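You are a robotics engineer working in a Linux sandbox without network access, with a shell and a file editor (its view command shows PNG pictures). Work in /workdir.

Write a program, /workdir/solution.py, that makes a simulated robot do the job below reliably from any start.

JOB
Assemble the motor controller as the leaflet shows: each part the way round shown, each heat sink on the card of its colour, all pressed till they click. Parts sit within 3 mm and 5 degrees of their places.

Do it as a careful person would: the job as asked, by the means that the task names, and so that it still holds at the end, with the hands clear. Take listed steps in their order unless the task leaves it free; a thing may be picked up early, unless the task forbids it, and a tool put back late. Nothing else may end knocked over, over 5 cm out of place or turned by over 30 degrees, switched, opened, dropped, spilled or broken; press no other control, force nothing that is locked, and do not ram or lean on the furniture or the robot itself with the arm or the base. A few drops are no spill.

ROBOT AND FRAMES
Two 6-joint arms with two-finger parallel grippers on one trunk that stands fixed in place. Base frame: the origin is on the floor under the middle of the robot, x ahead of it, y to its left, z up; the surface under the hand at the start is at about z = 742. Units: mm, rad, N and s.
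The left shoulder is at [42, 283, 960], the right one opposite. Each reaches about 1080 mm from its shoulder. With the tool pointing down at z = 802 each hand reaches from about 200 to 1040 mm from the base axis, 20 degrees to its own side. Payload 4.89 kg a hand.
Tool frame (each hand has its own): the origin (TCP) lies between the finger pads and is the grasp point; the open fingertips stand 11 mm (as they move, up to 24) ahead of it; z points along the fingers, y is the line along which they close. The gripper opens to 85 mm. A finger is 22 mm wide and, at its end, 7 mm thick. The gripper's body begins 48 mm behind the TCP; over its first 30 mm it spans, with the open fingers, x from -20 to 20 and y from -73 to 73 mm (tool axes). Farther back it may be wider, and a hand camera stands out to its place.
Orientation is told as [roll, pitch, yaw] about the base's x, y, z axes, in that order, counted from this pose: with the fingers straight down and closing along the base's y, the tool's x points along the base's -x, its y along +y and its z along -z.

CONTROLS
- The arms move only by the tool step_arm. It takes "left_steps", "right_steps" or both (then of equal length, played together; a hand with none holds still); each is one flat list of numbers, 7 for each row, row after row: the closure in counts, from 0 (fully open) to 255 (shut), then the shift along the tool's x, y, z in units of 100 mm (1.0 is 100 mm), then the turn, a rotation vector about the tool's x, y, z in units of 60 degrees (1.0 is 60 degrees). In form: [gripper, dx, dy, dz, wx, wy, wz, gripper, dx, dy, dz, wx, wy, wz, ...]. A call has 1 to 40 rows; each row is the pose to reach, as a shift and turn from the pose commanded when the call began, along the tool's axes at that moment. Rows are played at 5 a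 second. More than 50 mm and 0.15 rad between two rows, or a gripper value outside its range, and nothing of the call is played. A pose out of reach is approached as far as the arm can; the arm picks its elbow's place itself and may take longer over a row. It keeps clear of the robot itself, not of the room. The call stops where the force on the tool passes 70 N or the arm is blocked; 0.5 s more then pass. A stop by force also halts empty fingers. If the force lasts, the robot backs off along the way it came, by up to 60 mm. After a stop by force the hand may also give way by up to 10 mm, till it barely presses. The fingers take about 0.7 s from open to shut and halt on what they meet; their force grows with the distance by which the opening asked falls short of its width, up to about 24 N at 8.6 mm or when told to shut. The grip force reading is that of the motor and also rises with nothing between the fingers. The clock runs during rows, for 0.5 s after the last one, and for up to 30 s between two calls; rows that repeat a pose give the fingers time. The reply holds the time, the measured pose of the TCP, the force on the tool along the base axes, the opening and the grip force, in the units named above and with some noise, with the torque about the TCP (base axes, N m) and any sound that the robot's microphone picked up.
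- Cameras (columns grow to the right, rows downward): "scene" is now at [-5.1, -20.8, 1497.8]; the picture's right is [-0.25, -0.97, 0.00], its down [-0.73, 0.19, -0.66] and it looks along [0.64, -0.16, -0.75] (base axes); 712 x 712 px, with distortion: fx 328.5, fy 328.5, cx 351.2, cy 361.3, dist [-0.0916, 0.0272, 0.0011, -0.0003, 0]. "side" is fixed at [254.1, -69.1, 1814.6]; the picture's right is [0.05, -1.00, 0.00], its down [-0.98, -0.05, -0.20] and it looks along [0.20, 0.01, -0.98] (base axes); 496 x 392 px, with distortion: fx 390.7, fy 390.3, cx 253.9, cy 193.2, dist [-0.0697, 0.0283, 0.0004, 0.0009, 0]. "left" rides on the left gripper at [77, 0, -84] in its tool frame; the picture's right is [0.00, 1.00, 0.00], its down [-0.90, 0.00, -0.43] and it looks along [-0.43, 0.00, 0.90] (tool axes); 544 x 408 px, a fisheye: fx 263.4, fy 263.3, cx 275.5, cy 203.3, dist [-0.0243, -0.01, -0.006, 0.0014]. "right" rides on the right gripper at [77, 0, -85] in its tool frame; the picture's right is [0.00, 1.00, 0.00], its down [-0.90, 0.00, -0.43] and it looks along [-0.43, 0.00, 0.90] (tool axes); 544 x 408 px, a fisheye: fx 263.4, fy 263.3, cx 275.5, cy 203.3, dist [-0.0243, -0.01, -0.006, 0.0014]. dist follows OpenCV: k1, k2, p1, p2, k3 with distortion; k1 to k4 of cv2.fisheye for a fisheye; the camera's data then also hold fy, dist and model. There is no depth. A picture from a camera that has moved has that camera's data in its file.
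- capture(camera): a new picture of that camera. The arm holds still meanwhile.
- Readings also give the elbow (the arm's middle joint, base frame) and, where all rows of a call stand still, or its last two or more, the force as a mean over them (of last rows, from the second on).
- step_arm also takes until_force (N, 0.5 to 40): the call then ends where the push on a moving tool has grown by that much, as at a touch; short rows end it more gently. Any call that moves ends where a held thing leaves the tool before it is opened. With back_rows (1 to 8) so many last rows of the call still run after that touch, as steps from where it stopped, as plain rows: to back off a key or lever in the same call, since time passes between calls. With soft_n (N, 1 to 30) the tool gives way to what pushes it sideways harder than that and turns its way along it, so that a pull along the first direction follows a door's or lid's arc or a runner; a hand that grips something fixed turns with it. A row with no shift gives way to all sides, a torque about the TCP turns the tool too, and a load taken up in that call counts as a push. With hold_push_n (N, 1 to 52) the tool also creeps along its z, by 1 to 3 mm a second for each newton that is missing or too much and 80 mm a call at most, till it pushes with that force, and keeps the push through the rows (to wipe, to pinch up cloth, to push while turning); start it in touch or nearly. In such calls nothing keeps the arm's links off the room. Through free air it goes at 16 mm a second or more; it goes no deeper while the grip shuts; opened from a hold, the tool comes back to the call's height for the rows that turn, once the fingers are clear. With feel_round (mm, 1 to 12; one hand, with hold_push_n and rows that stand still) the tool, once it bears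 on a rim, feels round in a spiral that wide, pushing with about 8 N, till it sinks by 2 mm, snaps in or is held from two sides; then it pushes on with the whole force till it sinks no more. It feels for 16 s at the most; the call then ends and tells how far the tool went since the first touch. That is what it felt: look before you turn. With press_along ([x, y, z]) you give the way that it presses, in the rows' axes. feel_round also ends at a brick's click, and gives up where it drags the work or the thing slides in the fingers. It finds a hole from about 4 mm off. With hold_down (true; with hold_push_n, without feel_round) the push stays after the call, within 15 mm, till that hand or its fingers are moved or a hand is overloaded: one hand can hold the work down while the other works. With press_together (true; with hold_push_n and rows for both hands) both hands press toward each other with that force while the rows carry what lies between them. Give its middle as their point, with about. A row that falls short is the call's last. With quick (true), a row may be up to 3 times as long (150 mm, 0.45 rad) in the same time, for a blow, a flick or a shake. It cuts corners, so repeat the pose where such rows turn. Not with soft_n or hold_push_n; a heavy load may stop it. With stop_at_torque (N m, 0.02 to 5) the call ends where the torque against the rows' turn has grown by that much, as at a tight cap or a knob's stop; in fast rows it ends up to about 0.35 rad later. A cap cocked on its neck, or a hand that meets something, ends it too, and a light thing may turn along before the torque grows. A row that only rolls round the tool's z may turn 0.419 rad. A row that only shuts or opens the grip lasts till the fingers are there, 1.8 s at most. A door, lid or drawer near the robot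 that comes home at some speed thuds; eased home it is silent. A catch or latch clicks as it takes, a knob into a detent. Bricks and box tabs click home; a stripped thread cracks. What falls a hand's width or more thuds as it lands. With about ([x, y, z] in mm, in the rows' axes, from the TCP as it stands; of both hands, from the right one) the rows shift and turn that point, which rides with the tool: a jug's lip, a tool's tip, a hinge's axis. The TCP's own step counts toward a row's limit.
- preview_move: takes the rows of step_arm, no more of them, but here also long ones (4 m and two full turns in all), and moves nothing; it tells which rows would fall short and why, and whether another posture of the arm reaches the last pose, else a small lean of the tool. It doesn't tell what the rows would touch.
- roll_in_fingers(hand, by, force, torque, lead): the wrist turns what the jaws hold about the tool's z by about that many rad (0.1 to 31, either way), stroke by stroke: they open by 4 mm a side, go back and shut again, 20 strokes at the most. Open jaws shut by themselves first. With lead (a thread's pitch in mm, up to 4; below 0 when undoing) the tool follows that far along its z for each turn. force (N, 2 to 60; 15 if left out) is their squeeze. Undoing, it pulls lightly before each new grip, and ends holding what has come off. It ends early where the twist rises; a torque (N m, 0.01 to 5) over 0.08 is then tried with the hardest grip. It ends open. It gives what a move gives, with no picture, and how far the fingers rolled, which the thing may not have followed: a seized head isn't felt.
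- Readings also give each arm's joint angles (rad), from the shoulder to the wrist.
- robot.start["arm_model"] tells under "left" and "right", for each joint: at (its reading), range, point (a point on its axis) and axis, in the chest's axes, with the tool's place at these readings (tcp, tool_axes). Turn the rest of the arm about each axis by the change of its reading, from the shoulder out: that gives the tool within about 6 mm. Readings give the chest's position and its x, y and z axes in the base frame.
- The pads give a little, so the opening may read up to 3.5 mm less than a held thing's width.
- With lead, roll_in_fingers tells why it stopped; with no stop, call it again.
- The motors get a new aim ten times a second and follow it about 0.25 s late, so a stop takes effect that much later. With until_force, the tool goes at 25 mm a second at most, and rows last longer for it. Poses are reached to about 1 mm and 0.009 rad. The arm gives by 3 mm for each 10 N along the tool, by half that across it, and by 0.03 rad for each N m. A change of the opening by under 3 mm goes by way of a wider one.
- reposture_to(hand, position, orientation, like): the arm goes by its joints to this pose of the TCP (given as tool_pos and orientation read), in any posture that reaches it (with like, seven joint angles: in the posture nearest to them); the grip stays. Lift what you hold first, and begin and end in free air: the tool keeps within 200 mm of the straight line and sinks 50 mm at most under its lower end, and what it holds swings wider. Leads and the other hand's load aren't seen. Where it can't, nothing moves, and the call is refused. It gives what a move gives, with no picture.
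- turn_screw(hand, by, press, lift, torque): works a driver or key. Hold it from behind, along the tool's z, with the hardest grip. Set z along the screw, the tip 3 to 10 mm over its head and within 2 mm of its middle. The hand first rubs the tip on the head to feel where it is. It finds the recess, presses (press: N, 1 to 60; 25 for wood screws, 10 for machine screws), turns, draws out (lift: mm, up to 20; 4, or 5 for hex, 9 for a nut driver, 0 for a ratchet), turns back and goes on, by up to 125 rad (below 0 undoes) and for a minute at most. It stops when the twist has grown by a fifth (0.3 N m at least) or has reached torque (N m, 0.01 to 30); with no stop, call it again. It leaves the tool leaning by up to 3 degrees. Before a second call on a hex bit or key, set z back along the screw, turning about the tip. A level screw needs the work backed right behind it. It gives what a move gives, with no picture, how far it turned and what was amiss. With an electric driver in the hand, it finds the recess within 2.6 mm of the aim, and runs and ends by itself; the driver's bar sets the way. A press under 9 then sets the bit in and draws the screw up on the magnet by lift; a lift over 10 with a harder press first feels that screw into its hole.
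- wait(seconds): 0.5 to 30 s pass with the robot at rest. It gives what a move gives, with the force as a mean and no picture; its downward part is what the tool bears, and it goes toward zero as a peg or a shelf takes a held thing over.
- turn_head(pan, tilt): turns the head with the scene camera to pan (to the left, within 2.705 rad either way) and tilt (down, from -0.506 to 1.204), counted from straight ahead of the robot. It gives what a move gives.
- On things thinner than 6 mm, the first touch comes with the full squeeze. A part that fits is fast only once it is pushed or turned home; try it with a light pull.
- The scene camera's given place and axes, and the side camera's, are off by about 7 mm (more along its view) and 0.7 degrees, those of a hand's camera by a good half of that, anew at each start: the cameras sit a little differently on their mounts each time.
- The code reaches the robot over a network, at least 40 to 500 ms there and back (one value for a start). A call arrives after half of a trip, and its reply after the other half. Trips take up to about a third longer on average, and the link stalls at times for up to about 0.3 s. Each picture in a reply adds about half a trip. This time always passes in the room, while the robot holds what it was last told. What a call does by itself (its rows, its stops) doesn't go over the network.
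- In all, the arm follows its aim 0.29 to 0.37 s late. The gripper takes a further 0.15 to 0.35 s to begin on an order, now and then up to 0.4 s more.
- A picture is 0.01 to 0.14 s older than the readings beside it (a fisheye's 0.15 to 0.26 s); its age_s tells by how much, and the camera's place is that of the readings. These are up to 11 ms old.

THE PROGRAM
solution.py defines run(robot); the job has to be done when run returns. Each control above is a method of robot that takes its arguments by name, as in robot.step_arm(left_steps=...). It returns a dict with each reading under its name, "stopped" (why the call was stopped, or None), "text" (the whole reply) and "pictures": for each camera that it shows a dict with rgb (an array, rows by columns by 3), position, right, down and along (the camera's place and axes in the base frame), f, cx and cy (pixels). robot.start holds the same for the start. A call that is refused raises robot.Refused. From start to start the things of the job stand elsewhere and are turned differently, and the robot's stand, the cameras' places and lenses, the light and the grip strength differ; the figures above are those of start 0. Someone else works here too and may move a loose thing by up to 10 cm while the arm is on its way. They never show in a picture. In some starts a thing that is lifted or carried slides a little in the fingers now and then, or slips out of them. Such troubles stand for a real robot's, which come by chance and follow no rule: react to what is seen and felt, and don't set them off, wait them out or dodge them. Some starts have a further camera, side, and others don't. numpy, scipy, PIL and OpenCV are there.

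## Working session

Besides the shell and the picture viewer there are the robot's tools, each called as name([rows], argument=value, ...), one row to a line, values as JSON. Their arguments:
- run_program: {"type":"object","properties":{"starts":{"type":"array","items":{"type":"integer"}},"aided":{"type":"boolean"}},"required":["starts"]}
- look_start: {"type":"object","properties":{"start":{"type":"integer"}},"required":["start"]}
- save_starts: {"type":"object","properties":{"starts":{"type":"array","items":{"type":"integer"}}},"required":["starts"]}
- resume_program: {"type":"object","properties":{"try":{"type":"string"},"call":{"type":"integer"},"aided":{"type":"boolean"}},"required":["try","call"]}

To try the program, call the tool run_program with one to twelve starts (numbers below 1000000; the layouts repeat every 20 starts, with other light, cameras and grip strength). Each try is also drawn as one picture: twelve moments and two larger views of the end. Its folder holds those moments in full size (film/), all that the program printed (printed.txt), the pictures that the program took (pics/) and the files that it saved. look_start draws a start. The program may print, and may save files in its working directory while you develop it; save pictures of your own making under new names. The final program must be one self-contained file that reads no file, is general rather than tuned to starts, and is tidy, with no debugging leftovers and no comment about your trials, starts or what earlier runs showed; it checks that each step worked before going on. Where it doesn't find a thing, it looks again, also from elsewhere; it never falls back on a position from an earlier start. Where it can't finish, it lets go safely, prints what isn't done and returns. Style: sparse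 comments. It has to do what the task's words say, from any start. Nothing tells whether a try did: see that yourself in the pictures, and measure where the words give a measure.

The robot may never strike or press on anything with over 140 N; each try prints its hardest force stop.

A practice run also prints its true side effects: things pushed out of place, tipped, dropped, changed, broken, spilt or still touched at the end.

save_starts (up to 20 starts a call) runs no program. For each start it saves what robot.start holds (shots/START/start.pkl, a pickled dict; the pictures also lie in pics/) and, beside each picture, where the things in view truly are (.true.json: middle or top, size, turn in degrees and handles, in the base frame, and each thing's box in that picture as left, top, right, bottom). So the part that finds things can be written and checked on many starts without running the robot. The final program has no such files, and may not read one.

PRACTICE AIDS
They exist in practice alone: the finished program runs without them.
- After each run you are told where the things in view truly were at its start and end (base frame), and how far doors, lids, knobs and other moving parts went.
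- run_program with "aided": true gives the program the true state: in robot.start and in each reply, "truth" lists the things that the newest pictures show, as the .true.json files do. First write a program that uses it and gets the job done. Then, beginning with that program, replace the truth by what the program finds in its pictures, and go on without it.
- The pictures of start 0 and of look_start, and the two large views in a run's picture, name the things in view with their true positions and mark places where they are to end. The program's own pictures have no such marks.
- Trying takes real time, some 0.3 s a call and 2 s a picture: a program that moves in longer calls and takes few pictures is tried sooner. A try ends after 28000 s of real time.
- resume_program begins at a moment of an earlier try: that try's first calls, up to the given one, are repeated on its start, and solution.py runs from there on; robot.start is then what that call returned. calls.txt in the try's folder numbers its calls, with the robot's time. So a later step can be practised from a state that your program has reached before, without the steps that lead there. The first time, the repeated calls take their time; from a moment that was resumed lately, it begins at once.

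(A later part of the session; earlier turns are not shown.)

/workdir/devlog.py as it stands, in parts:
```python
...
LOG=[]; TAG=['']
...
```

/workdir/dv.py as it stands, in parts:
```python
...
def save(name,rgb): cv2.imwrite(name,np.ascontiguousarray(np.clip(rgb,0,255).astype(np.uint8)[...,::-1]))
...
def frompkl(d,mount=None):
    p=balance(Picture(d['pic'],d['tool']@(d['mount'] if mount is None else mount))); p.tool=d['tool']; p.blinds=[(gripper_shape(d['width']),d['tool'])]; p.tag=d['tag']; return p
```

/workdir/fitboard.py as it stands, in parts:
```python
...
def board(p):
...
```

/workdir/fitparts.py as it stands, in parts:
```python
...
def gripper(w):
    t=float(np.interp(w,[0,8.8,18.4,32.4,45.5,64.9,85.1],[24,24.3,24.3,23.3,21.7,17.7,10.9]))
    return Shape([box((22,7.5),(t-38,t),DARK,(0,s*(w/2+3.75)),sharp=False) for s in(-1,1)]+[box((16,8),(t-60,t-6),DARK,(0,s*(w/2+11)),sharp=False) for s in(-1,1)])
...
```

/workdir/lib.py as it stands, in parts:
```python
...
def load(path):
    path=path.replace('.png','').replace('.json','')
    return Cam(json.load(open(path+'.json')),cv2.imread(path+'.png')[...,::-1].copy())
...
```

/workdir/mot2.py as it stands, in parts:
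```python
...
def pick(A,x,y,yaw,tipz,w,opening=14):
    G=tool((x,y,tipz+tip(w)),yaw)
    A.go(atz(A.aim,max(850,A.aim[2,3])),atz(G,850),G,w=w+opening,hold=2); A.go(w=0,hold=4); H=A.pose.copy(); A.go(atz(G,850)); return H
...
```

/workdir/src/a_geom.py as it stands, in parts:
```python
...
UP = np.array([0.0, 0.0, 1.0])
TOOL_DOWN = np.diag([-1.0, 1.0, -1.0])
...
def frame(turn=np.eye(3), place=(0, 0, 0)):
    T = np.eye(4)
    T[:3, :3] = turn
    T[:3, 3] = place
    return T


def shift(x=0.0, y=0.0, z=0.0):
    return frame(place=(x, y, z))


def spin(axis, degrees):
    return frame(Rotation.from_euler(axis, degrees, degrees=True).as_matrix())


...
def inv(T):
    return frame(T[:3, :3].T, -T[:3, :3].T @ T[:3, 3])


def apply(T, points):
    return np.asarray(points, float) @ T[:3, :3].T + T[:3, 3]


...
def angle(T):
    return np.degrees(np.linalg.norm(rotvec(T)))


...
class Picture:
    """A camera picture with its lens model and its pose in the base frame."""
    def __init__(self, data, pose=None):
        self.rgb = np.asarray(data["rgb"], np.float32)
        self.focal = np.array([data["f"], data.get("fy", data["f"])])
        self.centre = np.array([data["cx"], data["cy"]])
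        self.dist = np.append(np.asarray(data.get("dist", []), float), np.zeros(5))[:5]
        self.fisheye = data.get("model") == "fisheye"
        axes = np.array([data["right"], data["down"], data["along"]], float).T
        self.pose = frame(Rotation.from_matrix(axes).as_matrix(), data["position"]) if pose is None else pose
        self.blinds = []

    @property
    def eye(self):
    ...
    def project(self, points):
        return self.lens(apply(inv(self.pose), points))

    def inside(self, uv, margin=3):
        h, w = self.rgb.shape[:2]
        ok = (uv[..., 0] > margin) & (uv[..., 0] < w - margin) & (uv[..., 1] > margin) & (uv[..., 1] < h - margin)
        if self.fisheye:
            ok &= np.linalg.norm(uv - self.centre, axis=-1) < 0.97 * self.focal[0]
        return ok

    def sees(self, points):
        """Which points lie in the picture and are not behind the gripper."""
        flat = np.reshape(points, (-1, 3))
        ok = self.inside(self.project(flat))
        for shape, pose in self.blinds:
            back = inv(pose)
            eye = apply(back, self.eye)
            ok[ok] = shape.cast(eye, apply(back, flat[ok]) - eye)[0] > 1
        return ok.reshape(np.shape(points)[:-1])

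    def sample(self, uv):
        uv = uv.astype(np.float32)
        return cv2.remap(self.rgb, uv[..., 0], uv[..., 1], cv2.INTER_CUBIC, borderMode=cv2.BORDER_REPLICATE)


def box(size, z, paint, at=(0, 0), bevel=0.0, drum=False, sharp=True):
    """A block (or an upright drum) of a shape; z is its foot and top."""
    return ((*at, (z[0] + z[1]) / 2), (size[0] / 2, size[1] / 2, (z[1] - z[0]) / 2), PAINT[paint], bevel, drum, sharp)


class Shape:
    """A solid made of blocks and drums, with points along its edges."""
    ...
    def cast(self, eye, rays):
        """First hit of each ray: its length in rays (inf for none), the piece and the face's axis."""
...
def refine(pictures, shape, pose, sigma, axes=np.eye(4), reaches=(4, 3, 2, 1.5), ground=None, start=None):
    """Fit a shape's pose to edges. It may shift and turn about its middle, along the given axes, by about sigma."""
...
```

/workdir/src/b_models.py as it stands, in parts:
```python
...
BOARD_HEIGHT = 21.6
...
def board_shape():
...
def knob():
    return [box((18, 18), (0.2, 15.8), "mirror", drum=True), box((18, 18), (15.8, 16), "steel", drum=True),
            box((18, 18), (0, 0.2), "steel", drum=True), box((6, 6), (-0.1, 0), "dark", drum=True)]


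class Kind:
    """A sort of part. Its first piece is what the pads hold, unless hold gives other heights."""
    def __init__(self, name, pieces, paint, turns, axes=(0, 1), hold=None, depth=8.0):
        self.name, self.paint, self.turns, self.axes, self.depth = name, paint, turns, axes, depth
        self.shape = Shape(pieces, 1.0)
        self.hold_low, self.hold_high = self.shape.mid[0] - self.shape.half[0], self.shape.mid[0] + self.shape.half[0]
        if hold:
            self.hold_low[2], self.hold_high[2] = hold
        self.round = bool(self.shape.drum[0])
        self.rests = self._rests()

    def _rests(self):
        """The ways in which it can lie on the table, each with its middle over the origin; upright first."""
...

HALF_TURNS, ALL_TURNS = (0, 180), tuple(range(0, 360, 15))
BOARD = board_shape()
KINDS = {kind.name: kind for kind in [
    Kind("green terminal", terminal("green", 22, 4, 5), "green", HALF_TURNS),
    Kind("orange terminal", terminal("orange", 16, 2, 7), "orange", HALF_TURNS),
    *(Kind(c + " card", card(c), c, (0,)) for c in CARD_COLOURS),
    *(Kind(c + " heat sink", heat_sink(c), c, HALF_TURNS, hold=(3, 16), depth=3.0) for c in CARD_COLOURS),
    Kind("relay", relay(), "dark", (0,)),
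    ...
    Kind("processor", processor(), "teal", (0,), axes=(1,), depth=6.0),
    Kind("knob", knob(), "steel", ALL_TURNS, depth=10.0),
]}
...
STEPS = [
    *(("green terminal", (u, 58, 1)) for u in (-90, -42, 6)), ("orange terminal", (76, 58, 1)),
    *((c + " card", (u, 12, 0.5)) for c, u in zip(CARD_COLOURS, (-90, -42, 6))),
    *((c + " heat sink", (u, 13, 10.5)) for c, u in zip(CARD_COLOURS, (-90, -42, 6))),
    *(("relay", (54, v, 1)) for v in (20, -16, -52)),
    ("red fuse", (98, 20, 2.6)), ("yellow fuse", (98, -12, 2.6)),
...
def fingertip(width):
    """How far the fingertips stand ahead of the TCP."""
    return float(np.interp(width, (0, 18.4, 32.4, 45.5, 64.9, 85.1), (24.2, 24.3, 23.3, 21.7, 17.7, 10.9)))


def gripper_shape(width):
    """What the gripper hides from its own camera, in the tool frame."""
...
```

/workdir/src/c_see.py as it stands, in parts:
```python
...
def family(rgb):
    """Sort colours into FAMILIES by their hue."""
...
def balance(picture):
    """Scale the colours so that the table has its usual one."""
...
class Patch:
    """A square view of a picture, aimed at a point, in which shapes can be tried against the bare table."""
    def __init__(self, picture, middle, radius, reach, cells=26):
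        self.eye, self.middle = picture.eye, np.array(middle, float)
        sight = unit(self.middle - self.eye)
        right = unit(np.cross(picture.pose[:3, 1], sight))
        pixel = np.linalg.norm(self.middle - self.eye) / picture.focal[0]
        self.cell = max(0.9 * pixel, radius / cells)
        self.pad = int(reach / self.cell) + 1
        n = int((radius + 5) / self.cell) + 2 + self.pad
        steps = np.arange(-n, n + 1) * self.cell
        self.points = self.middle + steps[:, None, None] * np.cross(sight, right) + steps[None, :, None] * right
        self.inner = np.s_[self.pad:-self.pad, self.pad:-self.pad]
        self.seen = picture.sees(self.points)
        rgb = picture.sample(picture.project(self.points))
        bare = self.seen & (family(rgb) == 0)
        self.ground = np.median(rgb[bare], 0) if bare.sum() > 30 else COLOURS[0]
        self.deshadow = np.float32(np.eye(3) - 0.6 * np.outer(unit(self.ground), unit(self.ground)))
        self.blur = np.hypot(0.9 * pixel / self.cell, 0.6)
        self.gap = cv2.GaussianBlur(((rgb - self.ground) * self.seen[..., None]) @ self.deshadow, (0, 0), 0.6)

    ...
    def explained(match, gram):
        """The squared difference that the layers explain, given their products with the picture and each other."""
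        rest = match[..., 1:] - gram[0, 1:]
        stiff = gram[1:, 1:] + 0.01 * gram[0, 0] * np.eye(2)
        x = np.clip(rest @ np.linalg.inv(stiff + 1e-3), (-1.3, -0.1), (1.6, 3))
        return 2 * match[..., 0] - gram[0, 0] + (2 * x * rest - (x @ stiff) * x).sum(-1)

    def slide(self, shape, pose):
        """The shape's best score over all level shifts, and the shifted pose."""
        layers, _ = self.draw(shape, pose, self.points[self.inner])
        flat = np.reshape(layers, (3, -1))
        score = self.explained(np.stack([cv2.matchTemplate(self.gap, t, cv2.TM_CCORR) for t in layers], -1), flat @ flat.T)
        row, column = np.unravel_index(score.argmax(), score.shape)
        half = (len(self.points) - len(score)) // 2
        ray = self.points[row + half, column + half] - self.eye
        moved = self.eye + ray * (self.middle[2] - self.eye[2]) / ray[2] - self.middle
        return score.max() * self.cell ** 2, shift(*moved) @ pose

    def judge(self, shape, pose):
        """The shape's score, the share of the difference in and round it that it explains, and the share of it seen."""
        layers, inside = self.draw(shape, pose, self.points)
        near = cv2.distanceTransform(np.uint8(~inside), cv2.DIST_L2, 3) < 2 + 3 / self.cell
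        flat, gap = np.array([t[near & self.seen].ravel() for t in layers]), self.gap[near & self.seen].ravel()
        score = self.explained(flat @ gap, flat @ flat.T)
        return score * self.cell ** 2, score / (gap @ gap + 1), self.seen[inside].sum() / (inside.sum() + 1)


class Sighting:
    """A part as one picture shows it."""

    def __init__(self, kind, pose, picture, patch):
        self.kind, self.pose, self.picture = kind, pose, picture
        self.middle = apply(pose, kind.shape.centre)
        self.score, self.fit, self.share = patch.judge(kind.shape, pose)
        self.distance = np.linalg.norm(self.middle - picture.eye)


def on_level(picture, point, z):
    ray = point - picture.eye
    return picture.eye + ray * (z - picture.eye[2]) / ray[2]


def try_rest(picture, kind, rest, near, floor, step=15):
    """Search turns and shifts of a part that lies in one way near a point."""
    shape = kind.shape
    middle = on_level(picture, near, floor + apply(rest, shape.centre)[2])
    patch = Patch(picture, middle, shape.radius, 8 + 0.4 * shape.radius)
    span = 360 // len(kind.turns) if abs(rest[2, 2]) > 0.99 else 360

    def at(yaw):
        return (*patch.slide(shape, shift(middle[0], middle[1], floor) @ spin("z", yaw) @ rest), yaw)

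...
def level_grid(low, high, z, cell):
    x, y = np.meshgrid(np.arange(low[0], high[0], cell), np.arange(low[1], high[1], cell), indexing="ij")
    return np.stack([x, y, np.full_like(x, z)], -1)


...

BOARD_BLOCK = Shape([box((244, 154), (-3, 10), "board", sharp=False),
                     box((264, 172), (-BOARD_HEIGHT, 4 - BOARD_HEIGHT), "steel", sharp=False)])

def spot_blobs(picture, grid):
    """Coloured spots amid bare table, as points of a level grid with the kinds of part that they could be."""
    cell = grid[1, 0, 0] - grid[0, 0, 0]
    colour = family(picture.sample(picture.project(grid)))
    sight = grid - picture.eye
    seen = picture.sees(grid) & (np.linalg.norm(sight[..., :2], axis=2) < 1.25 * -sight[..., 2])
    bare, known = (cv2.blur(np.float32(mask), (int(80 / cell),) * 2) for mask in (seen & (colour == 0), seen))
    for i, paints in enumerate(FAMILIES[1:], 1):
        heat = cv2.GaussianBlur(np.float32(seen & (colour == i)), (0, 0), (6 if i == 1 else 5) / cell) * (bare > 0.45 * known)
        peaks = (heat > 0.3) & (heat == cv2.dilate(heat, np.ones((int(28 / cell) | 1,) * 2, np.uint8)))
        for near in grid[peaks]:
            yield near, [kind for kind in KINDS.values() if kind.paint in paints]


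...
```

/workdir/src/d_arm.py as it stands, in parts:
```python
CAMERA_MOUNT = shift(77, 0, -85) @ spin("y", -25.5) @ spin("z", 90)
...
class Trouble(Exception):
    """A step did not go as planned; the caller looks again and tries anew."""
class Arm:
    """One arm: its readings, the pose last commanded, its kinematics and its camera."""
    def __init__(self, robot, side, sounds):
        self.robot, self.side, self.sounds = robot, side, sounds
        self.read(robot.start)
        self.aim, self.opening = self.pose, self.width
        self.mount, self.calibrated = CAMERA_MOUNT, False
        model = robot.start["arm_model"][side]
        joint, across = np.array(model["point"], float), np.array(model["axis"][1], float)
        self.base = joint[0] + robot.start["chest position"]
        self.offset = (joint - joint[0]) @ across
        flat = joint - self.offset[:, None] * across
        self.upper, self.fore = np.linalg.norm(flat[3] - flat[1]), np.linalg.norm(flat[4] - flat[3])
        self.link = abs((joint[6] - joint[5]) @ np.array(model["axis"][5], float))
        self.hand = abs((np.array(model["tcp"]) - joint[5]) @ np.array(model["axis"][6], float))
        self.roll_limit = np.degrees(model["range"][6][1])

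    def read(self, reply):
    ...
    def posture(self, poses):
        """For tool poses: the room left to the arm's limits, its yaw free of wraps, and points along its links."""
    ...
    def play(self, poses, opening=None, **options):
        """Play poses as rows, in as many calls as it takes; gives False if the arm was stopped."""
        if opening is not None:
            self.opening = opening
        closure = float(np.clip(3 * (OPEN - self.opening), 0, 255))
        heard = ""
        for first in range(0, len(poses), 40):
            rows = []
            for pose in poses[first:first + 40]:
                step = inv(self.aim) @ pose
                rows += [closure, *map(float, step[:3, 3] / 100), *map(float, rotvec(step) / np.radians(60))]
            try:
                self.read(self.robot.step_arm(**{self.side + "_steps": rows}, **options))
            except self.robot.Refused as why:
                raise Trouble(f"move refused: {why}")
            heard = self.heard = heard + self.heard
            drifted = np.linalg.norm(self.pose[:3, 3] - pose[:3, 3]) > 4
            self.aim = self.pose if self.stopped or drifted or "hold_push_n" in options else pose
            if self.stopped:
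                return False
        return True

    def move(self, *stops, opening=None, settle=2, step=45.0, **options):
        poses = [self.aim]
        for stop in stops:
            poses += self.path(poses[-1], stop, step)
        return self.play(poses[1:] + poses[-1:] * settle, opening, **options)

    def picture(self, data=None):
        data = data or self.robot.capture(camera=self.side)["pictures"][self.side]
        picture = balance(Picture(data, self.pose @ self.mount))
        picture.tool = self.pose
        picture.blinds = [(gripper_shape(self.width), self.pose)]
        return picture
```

View /workdir/v/a.png

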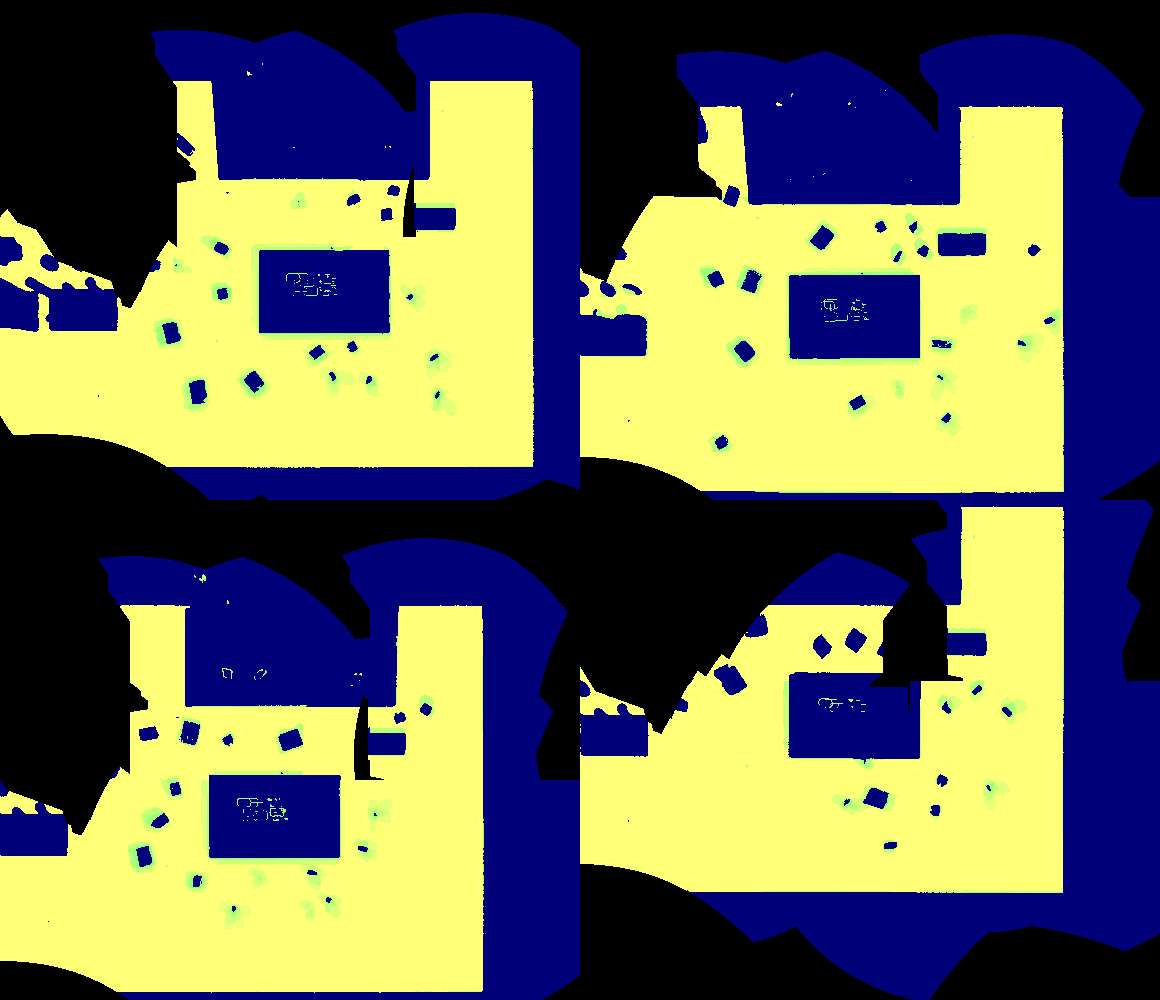

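```bash
cd /workdir && python - <<'E'
s=open('src/a_geom.py').read()
s=s.replace('''        self.blinds = []

''','''        self.blinds, self.backdrops = [], []

''')
s=s.replace('''    def sees(self, points):
        """Which points lie in the picture and are not behind the gripper."""
        flat = np.reshape(points, (-1, 3))
        ok = self.inside(self.project(flat))
        for shape, pose in self.blinds:
            back = inv(pose)
            eye = apply(back, self.eye)
            ok[ok] = shape.cast(eye, apply(back, flat[ok]) - eye)[0] > 1
        return ok.reshape(np.shape(points)[:-1])
''','''    def sees(self, points, against_table=False):
        """Which points lie in the picture and are not hidden; if asked, with no backdrop behind them either."""
        flat = np.reshape(points, (-1, 3))
        ok = self.inside(self.project(flat))
        for things, limit in ((self.blinds, 1), (self.backdrops, 1e3 if against_table else 1)):
            for shape, pose in things:
                back = inv(pose)
                eye = apply(back, self.eye)
                ok[ok] = shape.cast(eye, apply(back, flat[ok]) - eye)[0] > limit
        return ok.reshape(np.shape(points)[:-1])
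''')
open('src/a_geom.py','w').write(s)

s=open('src/c_see.py').read()
s=s.replace('''        self.seen = picture.sees(self.points)
''','''        self.seen, self.plain = picture.sees(self.points), picture.sees(self.points, True)
''')
s=s.replace("bare = self.seen & (family","bare = self.plain & (family")
s=s.replace('''        score = self.explained(np.stack([cv2.matchTemplate(self.gap, t, cv2.TM_CCORR) for t in layers], -1), flat @ flat.T)
''','''        gap = self.gap * self.plain[..., None]
        score = self.explained(np.stack([cv2.matchTemplate(gap, t, cv2.TM_CCORR) for t in layers], -1), flat @ flat.T)
''')
s=s.replace('''        flat, gap = np.array([t[near & self.seen].ravel() for t in layers]), self.gap[near & self.seen].ravel()
''','''        used = (near & self.plain) | (inside & self.seen)
        flat, gap = np.array([t[used].ravel() for t in layers]), self.gap[used].ravel()
''')
s=s.replace("seen = picture.sees(grid) & (np.linalg.norm(sight","seen = picture.sees(grid, True) & (np.linalg.norm(sight")
a=s.index('BOARD_BLOCK ='); b=s.index('def spot_blobs')
s=s[:a]+s[b:]
a=s.index('class Sighting'); b=s.index('def on_level')
s=s[:a]+'''class Sighting:
    """A part as one picture shows it."""

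    def __init__(self, kind, pose, picture, patch):
        self.kind, self.pose, self.eye, self.patch = kind, pose, picture.eye, patch
        self.middle = apply(pose, kind.shape.centre)
        self.score, self.fit, self.share = patch.judge(kind.shape, pose)
        self.distance = np.linalg.norm(self.middle - picture.eye)

    def overlaps(self, other):
        return np.linalg.norm(self.middle - other.middle) < 0.55 * (self.kind.shape.radius + other.kind.shape.radius)

    def sharpened(self, picture):
        """The same part, fitted to the picture's edges; it may also be half a turn round."""
        shape, trials = self.kind.shape, []
        for turn in (0,) if 180 in self.kind.turns and self.pose[2, 2] > 0.99 else (0, 180):
            pose = shift(*self.middle) @ spin("z", turn) @ shift(*-self.middle) @ self.pose
            sigma = (2, 2, 0.1, 0.003, 0.003, 0.1)
            pose = refine([picture], shape, pose, sigma, reaches=(3, 2, 1.5), ground=self.patch.ground)[0]
            trials.append(Sighting(self.kind, pose, picture, self.patch))
        return max(trials, key=lambda s: s.score)


'''+s[b:]
open('src/c_see.py','w').write(s)

s=open('src/b_models.py').read()
s=s.replace('''BOARD = board_shape()
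''','''BOARD = board_shape()
BASE = Shape([box((241, 151), (-2, 0), "board", sharp=False),
              box((262, 168), (-BOARD_HEIGHT, 6 - BOARD_HEIGHT), "steel", sharp=False)])
''')
s+='''

def gripper_points(width, play):
    """Points and radii that enclose the gripper while each finger moves out by play, in the tool frame."""
    tip, half = fingertip(width), width / 2
    pad = [(x, s) for x, s in ((0, 0), (3, 0), (6, 0), (8.5, 0.7), (10.3, 2.5), *((11, s) for s in range(5, 40, 4)))]
    finger = [(x, half + y, tip - s, 0) for x, s in pad for y in (0.5, 4 + play / 2, 7.5 + play)]
    finger += [(x, half + play + np.interp(s, (5.5, 10, 48), (8.5, 12.5, 33)), tip - s, 0)
               for x in (0, 4, 7.5) for s in (5.5, 8, 10, 13, 17, 21, 26, 31, 37)]
    finger += [(x, y, z, 5) for z, span in ((tip - 44, half + play + 27), (-42, half + play + 36), (-58, 62), (-78, 66))
               for x in (0, 15) for y in np.linspace(span, half if z > -50 else 0, 4)]
    points = {(sx * x, sy * y, z, r) for x, y, z, r in finger for sx in (-1, 1) for sy in (-1, 1)}
    points |= {(32 * np.cos(a), 32 * np.sin(a), z, 8) for a in np.arange(12) * np.pi / 6 for z in (-84, -105, -130)}
    points |= {(80, 0, -90, 25), (55, 0, -100, 20)}
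    points = np.array(sorted(points))
    return points[:, :3], points[:, 3]
'''
open('src/b_models.py','w').write(s)
E
cat > src/e_bench.py <<'E'


class Bench:
    """What is known of the table: the board, the parts and where it is bare."""

    def __init__(self, board):
        self.board, self.loose, self.fitted = board, [], []
        self.corner = np.round(board[:2, 3]) - (460, 520)
        self.cells = level_grid(self.corner + 0.5, self.corner + (960, 1200), 0, 2.0)
        self.bare = np.zeros(self.cells.shape[:2], bool)
        self.searched = np.zeros_like(self.bare)

    @property
    def table(self):
        return self.board[2, 3] - BOARD_HEIGHT

    def around(self, point, radius):
        return np.linalg.norm(self.cells[..., :2] - point[:2], axis=2) < radius

    def assembly(self, near=np.zeros(3), radius=np.inf):
        """The board with what is fitted to it, as far as it lies near a point of its frame."""
        pieces = BOARD.pieces[1:] + [(np.add(p[0], foot), *p[1:]) for kind, foot in self.fitted for p in kind.shape.pieces]
        return Shape(BOARD.pieces[:1] + [p for p in pieces if np.linalg.norm(np.subtract(p[0], near)[:2]) < radius], 2.0)

    def take_in(self, picture, focus=None, lying=False):
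        """Learn from a picture where the table is bare and which parts lie on it; near focus, look afresh."""
        picture.backdrops = [(BASE, self.board)] + [(kind.block, self.board @ shift(*foot)) for kind, foot in self.fitted]
        floor = self.cells + self.table * UP
        sight = floor - picture.eye
        seen = picture.sees(floor, True) & (np.linalg.norm(sight[..., :2], axis=2) < 1.8 * -sight[..., 2])
        bare = seen & (family(picture.sample(picture.project(floor))) == 0)
        self.bare |= cv2.morphologyEx(np.uint8(bare), cv2.MORPH_OPEN, np.ones((3, 3), np.uint8)) > 0
        self.searched |= cv2.erode(np.uint8(self.shows_well(picture, floor)), np.ones((15, 15), np.uint8)) > 0

        def in_focus(point):
            return focus is not None and np.linalg.norm((point - focus)[:2]) < 40

        def still_good(old):
            if in_focus(old.middle):
                return False
            if not self.shows_well(picture, old.middle + 0.7 * (old.kind.block.corners - old.kind.shape.centre)).all():
                return True
            new = Sighting(old.kind, old.pose, picture, Patch(picture, old.middle, old.kind.shape.radius, 1))
            return new.fit > 0 and (new.distance > 0.8 * old.distance or new.fit > 0.7)

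        before, self.loose = self.loose, [old for old in self.loose if still_good(old)]
        found = []
        for near, kinds in spot_blobs(picture, floor + 10 * UP):
            if any(np.linalg.norm((old.middle - near)[:2]) < 0.8 * old.kind.shape.radius for old in self.loose):
                continue
            trials = [try_rest(picture, kind, kind.rests[0], near, self.table) for kind in kinds]
            if in_focus(near) or (lying and max(s.fit for s in trials) < 0.75):
                trials += [try_rest(picture, kind, rest, near, self.table) for kind in kinds for rest in kind.rests[1:]]
            found += [s for s in trials if s.fit > 0.5 and s.share > 0.75]
        for new in sorted(found, key=lambda s: -s.score * (1 if s.lies_as_usual else 0.93)):
            if not any(new.overlaps(old) for old in self.loose):
                self.loose.append(new.sharpened(picture) if new.distance < 240 else new)
        for old in before:
            if old.fit > 0.65 and not any(old.overlaps(new) for new in self.loose):
                self.bare |= self.around(old.middle, old.kind.shape.radius + 4) & bare
                self.searched &= ~self.around(old.middle, 130) | seen

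    @staticmethod
    def shows_well(picture, points):
        sight = points - picture.eye
        steep = np.linalg.norm(sight[..., :2], axis=-1) < 1.1 * -sight[..., 2]
        return picture.sees(points, True) & steep & (np.linalg.norm(sight, axis=-1) < 380)

    def take_away(self, part):
        self.loose.remove(part)
        self.bare |= self.around(part.middle, part.kind.shape.radius + 4)

    def heights(self, without):
        """The height over the table of whatever may stand on each square millimetre."""
        def fill(image, points, value, rim=0):
            hull = cv2.convexHull(np.int32((points[:, 1::-1] - self.corner[::-1]) * 16))
            cv2.fillConvexPoly(image, hull, float(value), shift=4)
            if rim:
                cv2.polylines(image, [hull], True, float(value), 2 * rim, shift=4)

        free = cv2.resize(np.uint8(self.bare), None, fx=2, fy=2, interpolation=cv2.INTER_NEAREST)
        fill(free, apply(self.board, BASE.corners), 1, 12)
        for part in self.loose:
            corners = apply(part.pose, part.kind.shape.corners)
            sight = corners - part.eye
            fill(free, np.vstack([corners, part.eye + sight * (self.table - part.eye[2]) / sight[:, 2:]]), 1, 5)
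        free = cv2.morphologyEx(free, cv2.MORPH_CLOSE, np.ones((7, 7), np.uint8))
        _, labels, stats, _ = cv2.connectedComponentsWithStats(cv2.morphologyEx(free, cv2.MORPH_OPEN, np.ones((9, 9), np.uint8)))
        free = labels == 1 + stats[1:, cv2.CC_STAT_AREA].argmax()

        # What is not known to be bare may rise away from the robot as the leaflet does; walls stand round the table.
        index = np.arange(len(free))[:, None]
        last_free = np.maximum.accumulate(np.where(free, index, -1), 0)
        heights = np.float32(np.minimum(45 + 15 * np.ceil((index - last_free - 12) / 8.6).clip(0), 330))
        heights[free | (last_free < 0)] = 0
        heights[np.flatnonzero(free.sum(1) > 25)[-1] + 12:] = 2000
        heights[:, :max(np.flatnonzero(free.sum(0) > 25)[0] - 12, 0)] = 2000

        things = [(BASE, self.board), (BOARD, self.board), *((k.shape, self.board @ shift(*f)) for k, f in self.fitted),
                  *((part.kind.shape, part.pose) for part in self.loose if part is not without)]
        blocks = [block for shape, pose in things for block in apply(pose, shape.corners).reshape(-1, 8, 3)]
        known = np.zeros_like(heights)
        for block in sorted(blocks, key=lambda b: b[:, 2].max()):
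            fill(known, block, np.ceil(block[:, 2].max() - self.table - 0.4))
        return np.maximum(heights, known)


class Room:
    """For any point over the table, its level distance to the nearest thing that reaches as high."""

    def __init__(self, bench, without=None):
        heights = bench.heights(without)
        self.corner, self.table, self.levels = bench.corner, bench.table, np.unique(heights)
        self.gaps = np.stack([cv2.convertScaleAbs(cv2.distanceTransform(np.uint8(heights < level), cv2.DIST_L2, 5), alpha=2)
                              for level in self.levels])

    def gap(self, points, radii=0):
        level = np.searchsorted(self.levels[:-1], points[..., 2] - radii - self.table - 0.5)
        cell = np.clip(points[..., :2] - self.corner + 0.5, 0, np.array(self.gaps.shape[1:]) - 1).astype(int)
        return self.gaps[level, cell[..., 0], cell[..., 1]] / 2 - 0.5 - radii

    def clearance(self, arm, poses, width, play=0.0, load=np.zeros((0, 3))):
        """The room round arm, gripper and load at each tool pose; below zero if they touch or it is out of reach."""
        reach, _, links = arm.posture(poses)
        room = np.minimum(self.gap(links, 52).min(1), reach)
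        points, radii = gripper_points(width, play)
        points, radii = np.float32(np.vstack([points, load])), np.float32(np.append(radii, np.zeros(len(load))))
        ok = np.float32(poses[room > 0])
        room[room > 0] = np.minimum(room[room > 0], self.gap(points @ ok[:, :3, :3].mT + ok[:, None, :3, 3], radii).min(1))
        return room
E
python -c "import numpy; print(numpy.__version__)"; python - <<'E'
import pickle
st=pickle.load(open('/workdir/shots/0/start.pkl','rb'))
print(st.keys()); print(st['arm_model']['right']['range'])
E
```

```text
2.3.5
dict_keys(['stopped', 'text', 'time', 'left_tool_pos', 'left_orientation', 'left_wrist_force', 'left_torque', 'left_width', 'left_grip_force', 'left_joint angles', 'left_elbow', 'right_tool_pos', 'right_orientation', 'right_wrist_force', 'right_torque', 'right_width', 'right_grip_force', 'right_joint angles', 'right_elbow', 'chest position', 'chest axes', 'head pan, tilt', 'pictures', 'arm_model'])
[[-2.96706, 2.96706], [-1.65806, 1.95477], [0.0, 0.0], [0.03491, 2.86234], [-1.15192, 4.76475], [-2.96706, 2.96706], [-3.05433, 3.05433]]
```

```bash
cd /workdir && python - <<'E'
s=open('src/b_models.py').read()
s=s.replace('''        self.rests = self._rests()
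''','''        self.block = Shape([box(self.shape.size, (0, self.shape.high[2]), paint, self.shape.centre[:2], sharp=False)])
        self.rests = self._rests()
''')
s=s.replace("tuple(range(0, 360, 15))","tuple(range(0, 360, 30))")
s=s.replace('''Kind("knob", knob(), "steel", ALL_TURNS, depth=10.0)''','''Kind("knob", knob(), "steel", ALL_TURNS, axes=(1,), depth=10.0)''')
open('src/b_models.py','w').write(s)
s=open('src/c_see.py').read()
s=s.replace('''    def overlaps(self, other):''','''    @property
    def lies_as_usual(self):
        return self.pose[2, :3] @ self.kind.rests[0][2, :3] > 0.95

    def overlaps(self, other):''')
open('src/c_see.py','w').write(s)
s=open('src/d_arm.py').read()
s=s.replace('''        self.mount, self.calibrated = CAMERA_MOUNT, False
''','''        self.mount, self.calibrated, self.parked = CAMERA_MOUNT, False, False
        self.first_view = robot.start["pictures"][side], self.pose, self.width
''')
a=s.index('    def picture(self')
s=s[:a]+'''    def reach(self, pose):
        """Go to a pose close by, and take out what the readings show to be left of the way."""
        for _ in range(3):
            self.aim = self.pose
            if not self.move(pose):
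                raise Trouble(f"stopped on the way: {self.stopped}")
            if np.abs(self.pose[:3, 3] - pose[:3, 3]).max() < 0.55 and angle(inv(self.pose) @ pose) < 0.6:
                break

    def grip(self, opening):
        self.play([self.aim] * 3, opening)

    def view(self, data, pose, width):
        picture = Picture(data, pose @ self.mount)
        picture.tool, picture.blinds = pose, [(gripper_shape(width), pose)]
        return picture

    def picture(self):
        return balance(self.view(self.robot.capture(camera=self.side)["pictures"][self.side], self.pose, self.width))
'''
s=s.replace("        heard = \"\"\n        for first","        heard, self.parked = \"\", False\n        for first")
open('src/d_arm.py','w').write(s)
E
cat > src/f_plan.py <<'E'


PLAY = 2.5


def raised(poses, by):
    return shift(0, 0, by) @ poses


@functools.cache
def grips(kind, axis):
    """The ways to hold a part across one of its axes: the width, tool poses in its frame and their merit."""
    middle, half = (kind.hold_low + kind.hold_high) / 2, (kind.hold_high - kind.hold_low) / 2
    width, fine = 2 * half[axis], kind.rests[0][2, 2] < 0.9
    tip = fingertip(width)
    face = np.array([(a * half[1 - axis], 0, b * half[2])
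                     for a in (np.linspace(-1, 1, 15) if not kind.round else (-0.2, 0, 0.2)) for b in np.linspace(-1, 1, 9)])
    turns = [spin("z", flip) @ spin("y", lean) @ frame(TOOL_DOWN)
             for flip in (0, 180) for lean in np.arange(-180, 180, 5 if fine else 7.5)]
    offsets = np.arange(-10, 11, 1.0) if fine else (0,) if kind.round else (-6, -3, 0, 3, 6)
    shifts = [shift(x, 0, depth - tip) for x in offsets for depth in np.arange(-3, 13, 1.0)]
    poses = (np.array(turns)[:, None] @ np.array(shifts)).reshape(-1, 4, 4)
    local = np.float32(face - poses[:, None, :3, 3]) @ np.float32(poses[:, :3, :3])
    beyond = np.stack([np.abs(local[..., 0]) - 6, local[..., 2] - tip + 5])
    inside = 5 - np.linalg.norm(beyond.clip(0), axis=0) - beyond.max(0).clip(None, 0)
    touch = np.clip(inside / (1.5 if fine else 3), 0, 1)
    cover = touch.mean(1)
    merit = np.sqrt(cover / cover.max()) - np.abs(touch @ face[:, 0]) / (touch.sum(1) + 1e-6) / 12
    merit -= 0.01 * np.abs(local[..., 0].mean(1)) + 0.005 * (tip - local[..., 2].mean(1))
    keep = merit > 0.2
    return width, shift(*middle) @ spin("z", 90 * (1 - axis)) @ poses[keep], merit[keep]


class Plan:
    """One arm takes a part with the tool at pick and brings the part to goal."""

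    def __init__(self, score, arm, width, pick, goal, direct):
        self.score, self.arm, self.width, self.pick, self.goal, self.direct = score, arm, width, pick, goal, direct

    @property
    def look(self):
        return raised(self.pick, 25) @ shift(0, 0, -50)


class Planner:
    """Weighs the grips on one part: at its place on the table, in its seat, and where it could be set down between."""

    def __init__(self, bench, part, foot, arms):
        self.bench, self.part, self.kind = bench, part, part.kind
        self.room = Room(bench, part)
        self.seats = [bench.board @ shift(*foot) @ spin("z", turn) for turn in self.kind.turns]
        self.ways = [(arm, *grips(self.kind, axis)) for arm in arms for axis in self.kind.axes]
        self.in_seat = [np.array([self.ease(arm, seat @ poses, width, merit, True) for seat in self.seats])
                        for arm, width, poses, merit in self.ways]

    def ease(self, arm, poses, width, so_far, seated=False):
        """How easy each tool pose is; minus infinity if it will not do."""
        lean = np.degrees(np.arccos(np.clip(-poses[:, 2, 2], -1, 1)))
        score = np.full(len(poses), -np.inf)
        ok = np.flatnonzero((lean < (48 if seated else 72)) & np.isfinite(so_far))
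        room = self.room.clearance(arm, raised(poses[ok], -1.5 * seated), width, PLAY)
        ok, room = ok[room >= 1], room[room >= 1]
        spare = self.room.clearance(arm, raised(poses[ok], -1.5 * seated - 2), width, PLAY) >= 1
        score[ok] = 0.1 * np.minimum(room, 4) + 0.15 * spare - (1.2 if seated else 0.5) * (lean[ok] / 60) ** 2 - lean[ok] / 300
        return score

    def taking(self, way, pose, wanted):
        """For each grip its best tool pose on a part that lies at pose, and the score of that."""
        arm, width, poses, merit = way
        picks = np.array([pose @ spin("z", turn) @ poses for turn in (self.kind.turns if self.kind.round else (0,))])
        scores = np.array([self.ease(arm, p, width, wanted) for p in picks])
        scores += 0.03 * picks[:, :, :3, 0] @ arm.aim[:3, 0]
        best = scores.argmax(0), np.arange(len(poses))
        return picks[best], scores[best] + merit - (0.3 if arm.parked else 0) - (0 if arm.calibrated else 0.3)

    def direct(self, pose):
        plans = []
        for way, in_seat in zip(self.ways, self.in_seat):
            picks, scores = self.taking(way, pose, in_seat.max(0))
            scores = scores + in_seat + 0.02 * np.array([((seat @ way[2])[:, :3, 0] * picks[:, :3, 0]).sum(1) for seat in self.seats])
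            seat, i = np.unravel_index(scores.argmax(), scores.shape)
            goal = self.seats[seat] @ way[2][i] @ inv(picks[i]) @ pose
            plans.append(Plan(scores[seat, i], *way[:2], picks[i], goal, True))
        return max(plans, key=lambda plan: plan.score)

    def clear_spots(self, count=3):
        """Open places on the table within reach of both arms."""
        cells = self.bench.cells[::5, ::5] + (self.bench.table + 2) * UP
        inland = 2 * cv2.distanceTransform(np.uint8(self.bench.bare), cv2.DIST_L2, 3)[::5, ::5]
        worth = np.minimum(self.room.gap(cells), 80) - 0.1 * np.linalg.norm(cells[..., :2] - (500, -50), axis=2)
        worth[inland < self.kind.shape.radius + 20] = -np.inf
        for _ in range(count):
            spot = cells.reshape(-1, 3)[worth.argmax()]
            worth[np.linalg.norm(cells - spot, axis=2) < 90] = -np.inf
            yield shift(spot[0], spot[1], self.bench.table)

    def by_table(self, to_beat):
        """The best way to set the part down so that it is easier to fit from there, or None."""
        now = self.part.pose[2, :3]
        rests = [rest for rest in self.kind.rests if rest is self.kind.rests[0] or rest[2, 2] > now[2] + 0.5]
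        goals = [spot @ spin("z", yaw) @ rest for spot in self.clear_spots() for yaw in range(0, 360, 45) for rest in rests]
        worth = [max(self.direct(goal).score, goal[2, 2] - 4 if goal[2, 2] > now[2] + 0.5 else -np.inf) for goal in goals]
        takings = [self.taking(way, self.part.pose, way[3]) for way in self.ways]
        best = None
        for onward, goal in sorted(zip(worth, goals), key=lambda pair: -pair[0]):
            if onward <= to_beat or (best and onward < best.onward - 0.3):
                break
            for (arm, width, _, _), (picks, scores) in zip(self.ways, takings):
                scores = scores + self.ease(arm, goal @ inv(self.part.pose) @ picks, width, scores) + onward
                if scores.max() > (best.score if best else -np.inf):
                    best = Plan(scores.max(), arm, width, picks[scores.argmax()], goal, False)
                    best.onward = onward
        return best

    def choose(self, reluctance):
        plan = self.direct(self.part.pose)
        usual = 0.5 if self.kind.rests[0][2, 2] < 0.9 else 1.5
        if plan.score < usual - reluctance:
            plan = self.by_table(plan.score + reluctance) or plan
        return plan if np.isfinite(plan.score) else None
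E
sed -i '1i import functools\n' src/a_geom.py
cat > t7.py <<'E'
from dv import *
cal=pickle.load(open('cal.pkl','rb'))
class Rb:
    def __init__(s,n): s.start=pickle.load(open(f'shots/{n}/start.pkl','rb'))
s=int(sys.argv[1]); LOG,truth=pickle.load(open(f'runs/010_start{s}/log.pkl','rb')); B=cal[s][0]
rb=Rb(s); R=Arm(rb,'right',[]); L=Arm(rb,'left',[]); R.calibrated=True; L.parked=True
b=Bench(B); t=time.time()
for d in LOG:
    if d['hand']=='right' and d['tag']!='close': b.take_in(frompkl(d,cal[s][1]))
print('survey',time.time()-t)
for p in b.loose: print(p.kind.name,p.middle,round(p.fit,2),round(p.distance),end='; ')
t=time.time(); H=b.heights(None); print(time.time()-t); r=Room(b); print(time.time()-t,len(r.levels))
save('v/a.png',cv2.applyColorMap(np.uint8(np.clip(np.sqrt(H)*13,0,255)),cv2.COLORMAP_TURBO)[::-1,::-1,::-1])
for n,foot in STEPS:
    c=[p for p in b.loose if p.kind.name==n]
    if c:
        p=max(c,key=lambda p:p.fit); t=time.time(); P=Planner(b,p,foot,[R,L]); pl=P.choose(0.5)
        if pl is None: print(n,'NONE',p.middle)
        else:
            h=inv(p.pose)@pl.pick; g=pl.goal@h
            print(n,pl.arm.side,pl.direct,'score %.2f w %.0f lean %.0f/%.0f'%(pl.score,pl.width,np.degrees(np.arccos(-pl.pick[2,2])),np.degrees(np.arccos(-g[2,2]-1e-9*np.sign(-g[2,2])))),'tip',apply(h,[0,0,fingertip(pl.width)]),'look room',P.room.clearance(pl.arm,pl.look[None],pl.width+12),'t %.1f'%(time.time()-t))
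        b.take_away(p)
    b.fitted.append((KINDS[n],foot))
E
python t7.py 1
```

```text
survey 163.4786515235901
red card [ 242.93 -252.35  750.21] 0.54 474; blue heat sink [ 494.26 -235.88  750.21] 0.95 473; yellow fuse [ 504.23 -303.79  744.27] 0.95 442; orange terminal [ 440.44 -339.18  752.76] 0.87 405; relay [ 601.59 -420.58  756.26] 0.89 426; green terminal [ 484.78 -470.34  752.76] 0.74 374; red card [ 759.59 -484.05  750.21] 0.52 296; yellow fuse [ 440.13 -678.85  744.27] 0.51 337; yellow fuse [ 716.53 -677.52  744.27] 0.5 326; red heat sink [ 762.09 -451.28  750.21] 0.52 244; display [ 934.74 -449.03  748.21] 0.6 291; display [ 960.43 -449.1   748.21] 0.57 305; display [ 850.79 -445.46  748.21] 0.58 257; display [ 859.55 -252.    748.21] 0.5 263; red fuse [ 818.   -387.72  744.27] 0.89 274; knob [ 786.95 -196.63  750.26] 0.85 249; relay [ 767.41 -364.99  756.26] 0.82 244; green terminal [ 794.24 -304.81  752.76] 0.86 237; display [610.41 -51.39 748.21] 0.84 275; display [857.8  -81.15 748.21] 0.5 271; display [ 853.93 -105.31  748.21] 0.52 273; display [ 851.16 -131.08  748.21] 0.51 277; purple heat sink [699.99 -46.58 750.21] 0.83 244; processor [902.97  28.19 749.21] 0.76 303; knob [662.84  20.17 750.26] 0.8 264; red card [420.37   1.73 750.21] 0.89 262; red card [239.84 -87.83 750.21] 0.6 385; display [251.91   9.7  748.21] 0.6 348; blue card [ 436.32 -109.49  750.21] 0.8 309; orange terminal [662.13 287.06 752.76] 0.8 361; purple card [533.37  52.74 750.21] 0.79 245; knob [549.7  344.42 750.26] 0.53 365; green terminal [ 447.19 -266.45  752.76] 0.72 221; relay [ 412.12 -473.25  756.26] 0.62 238; 0.07120513916015625
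0.5530853271484375 40
green terminal right True score 1.86 w 22 lean 0/0 tip [ 0.   0.  12.5] look room [40.] t 1.2
green terminal right True score 1.86 w 22 lean 0/0 tip [ 0.   0.  12.5] look room [75.] t 0.9
green terminal right True score 1.84 w 22 lean 0/0 tip [ 0.   0.  12.5] look room [75.] t 0.8
orange terminal right True score 1.85 w 13 lean 0/0 tip [ 0.   0.  12.5] look room [75.] t 1.0
red card right True score 1.86 w 34 lean 0/0 tip [0.  0.  4.3] look room [75.] t 0.7
purple card right True score 1.56 w 34 lean 0/0 tip [0.  0.  7.3] look room [25.25] t 0.6
blue card right True score 1.65 w 34 lean 0/0 tip [0.  0.  7.3] look room [75.] t 0.6
red heat sink NONE [ 762.09 -451.28  750.21]
purple heat sink right True score 1.78 w 30 lean 0/0 tip [0.  0.  8.5] look room [64.] t 0.9
blue heat sink right True score 1.78 w 30 lean 0/0 tip [0.  0.  8.5] look room [75.] t 0.9
relay right True score 1.89 w 16 lean 0/0 tip [ 0.  0. 13.] look room [75.] t 0.8
relay right True score 1.12 w 22 lean 30/30 tip [-0.  -4.1 16.9] look room [57.] t 0.7
relay right True score 1.88 w 22 lean 0/0 tip [ 0. -0. 13.] look room [75.] t 0.7
red fuse NONE [ 818.   -387.72  744.27]
yellow fuse right False score 1.75 w 18 lean 2/2 tip [ 0.   -0.73  9.62] look room [75.] t 7.7
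display right True score 1.72 w 28 lean 0/0 tip [0.  0.  4.2] look room [75.] t 0.7
processor NONE [902.97  28.19 749.21]
knob right True score 1.95 w 18 lean 0/0 tip [0. 0. 3.] look room [71.5] t 1.1
knob right True score 1.96 w 18 lean 0/0 tip [0. 0. 3.] look room [37.5] t 1.0
```

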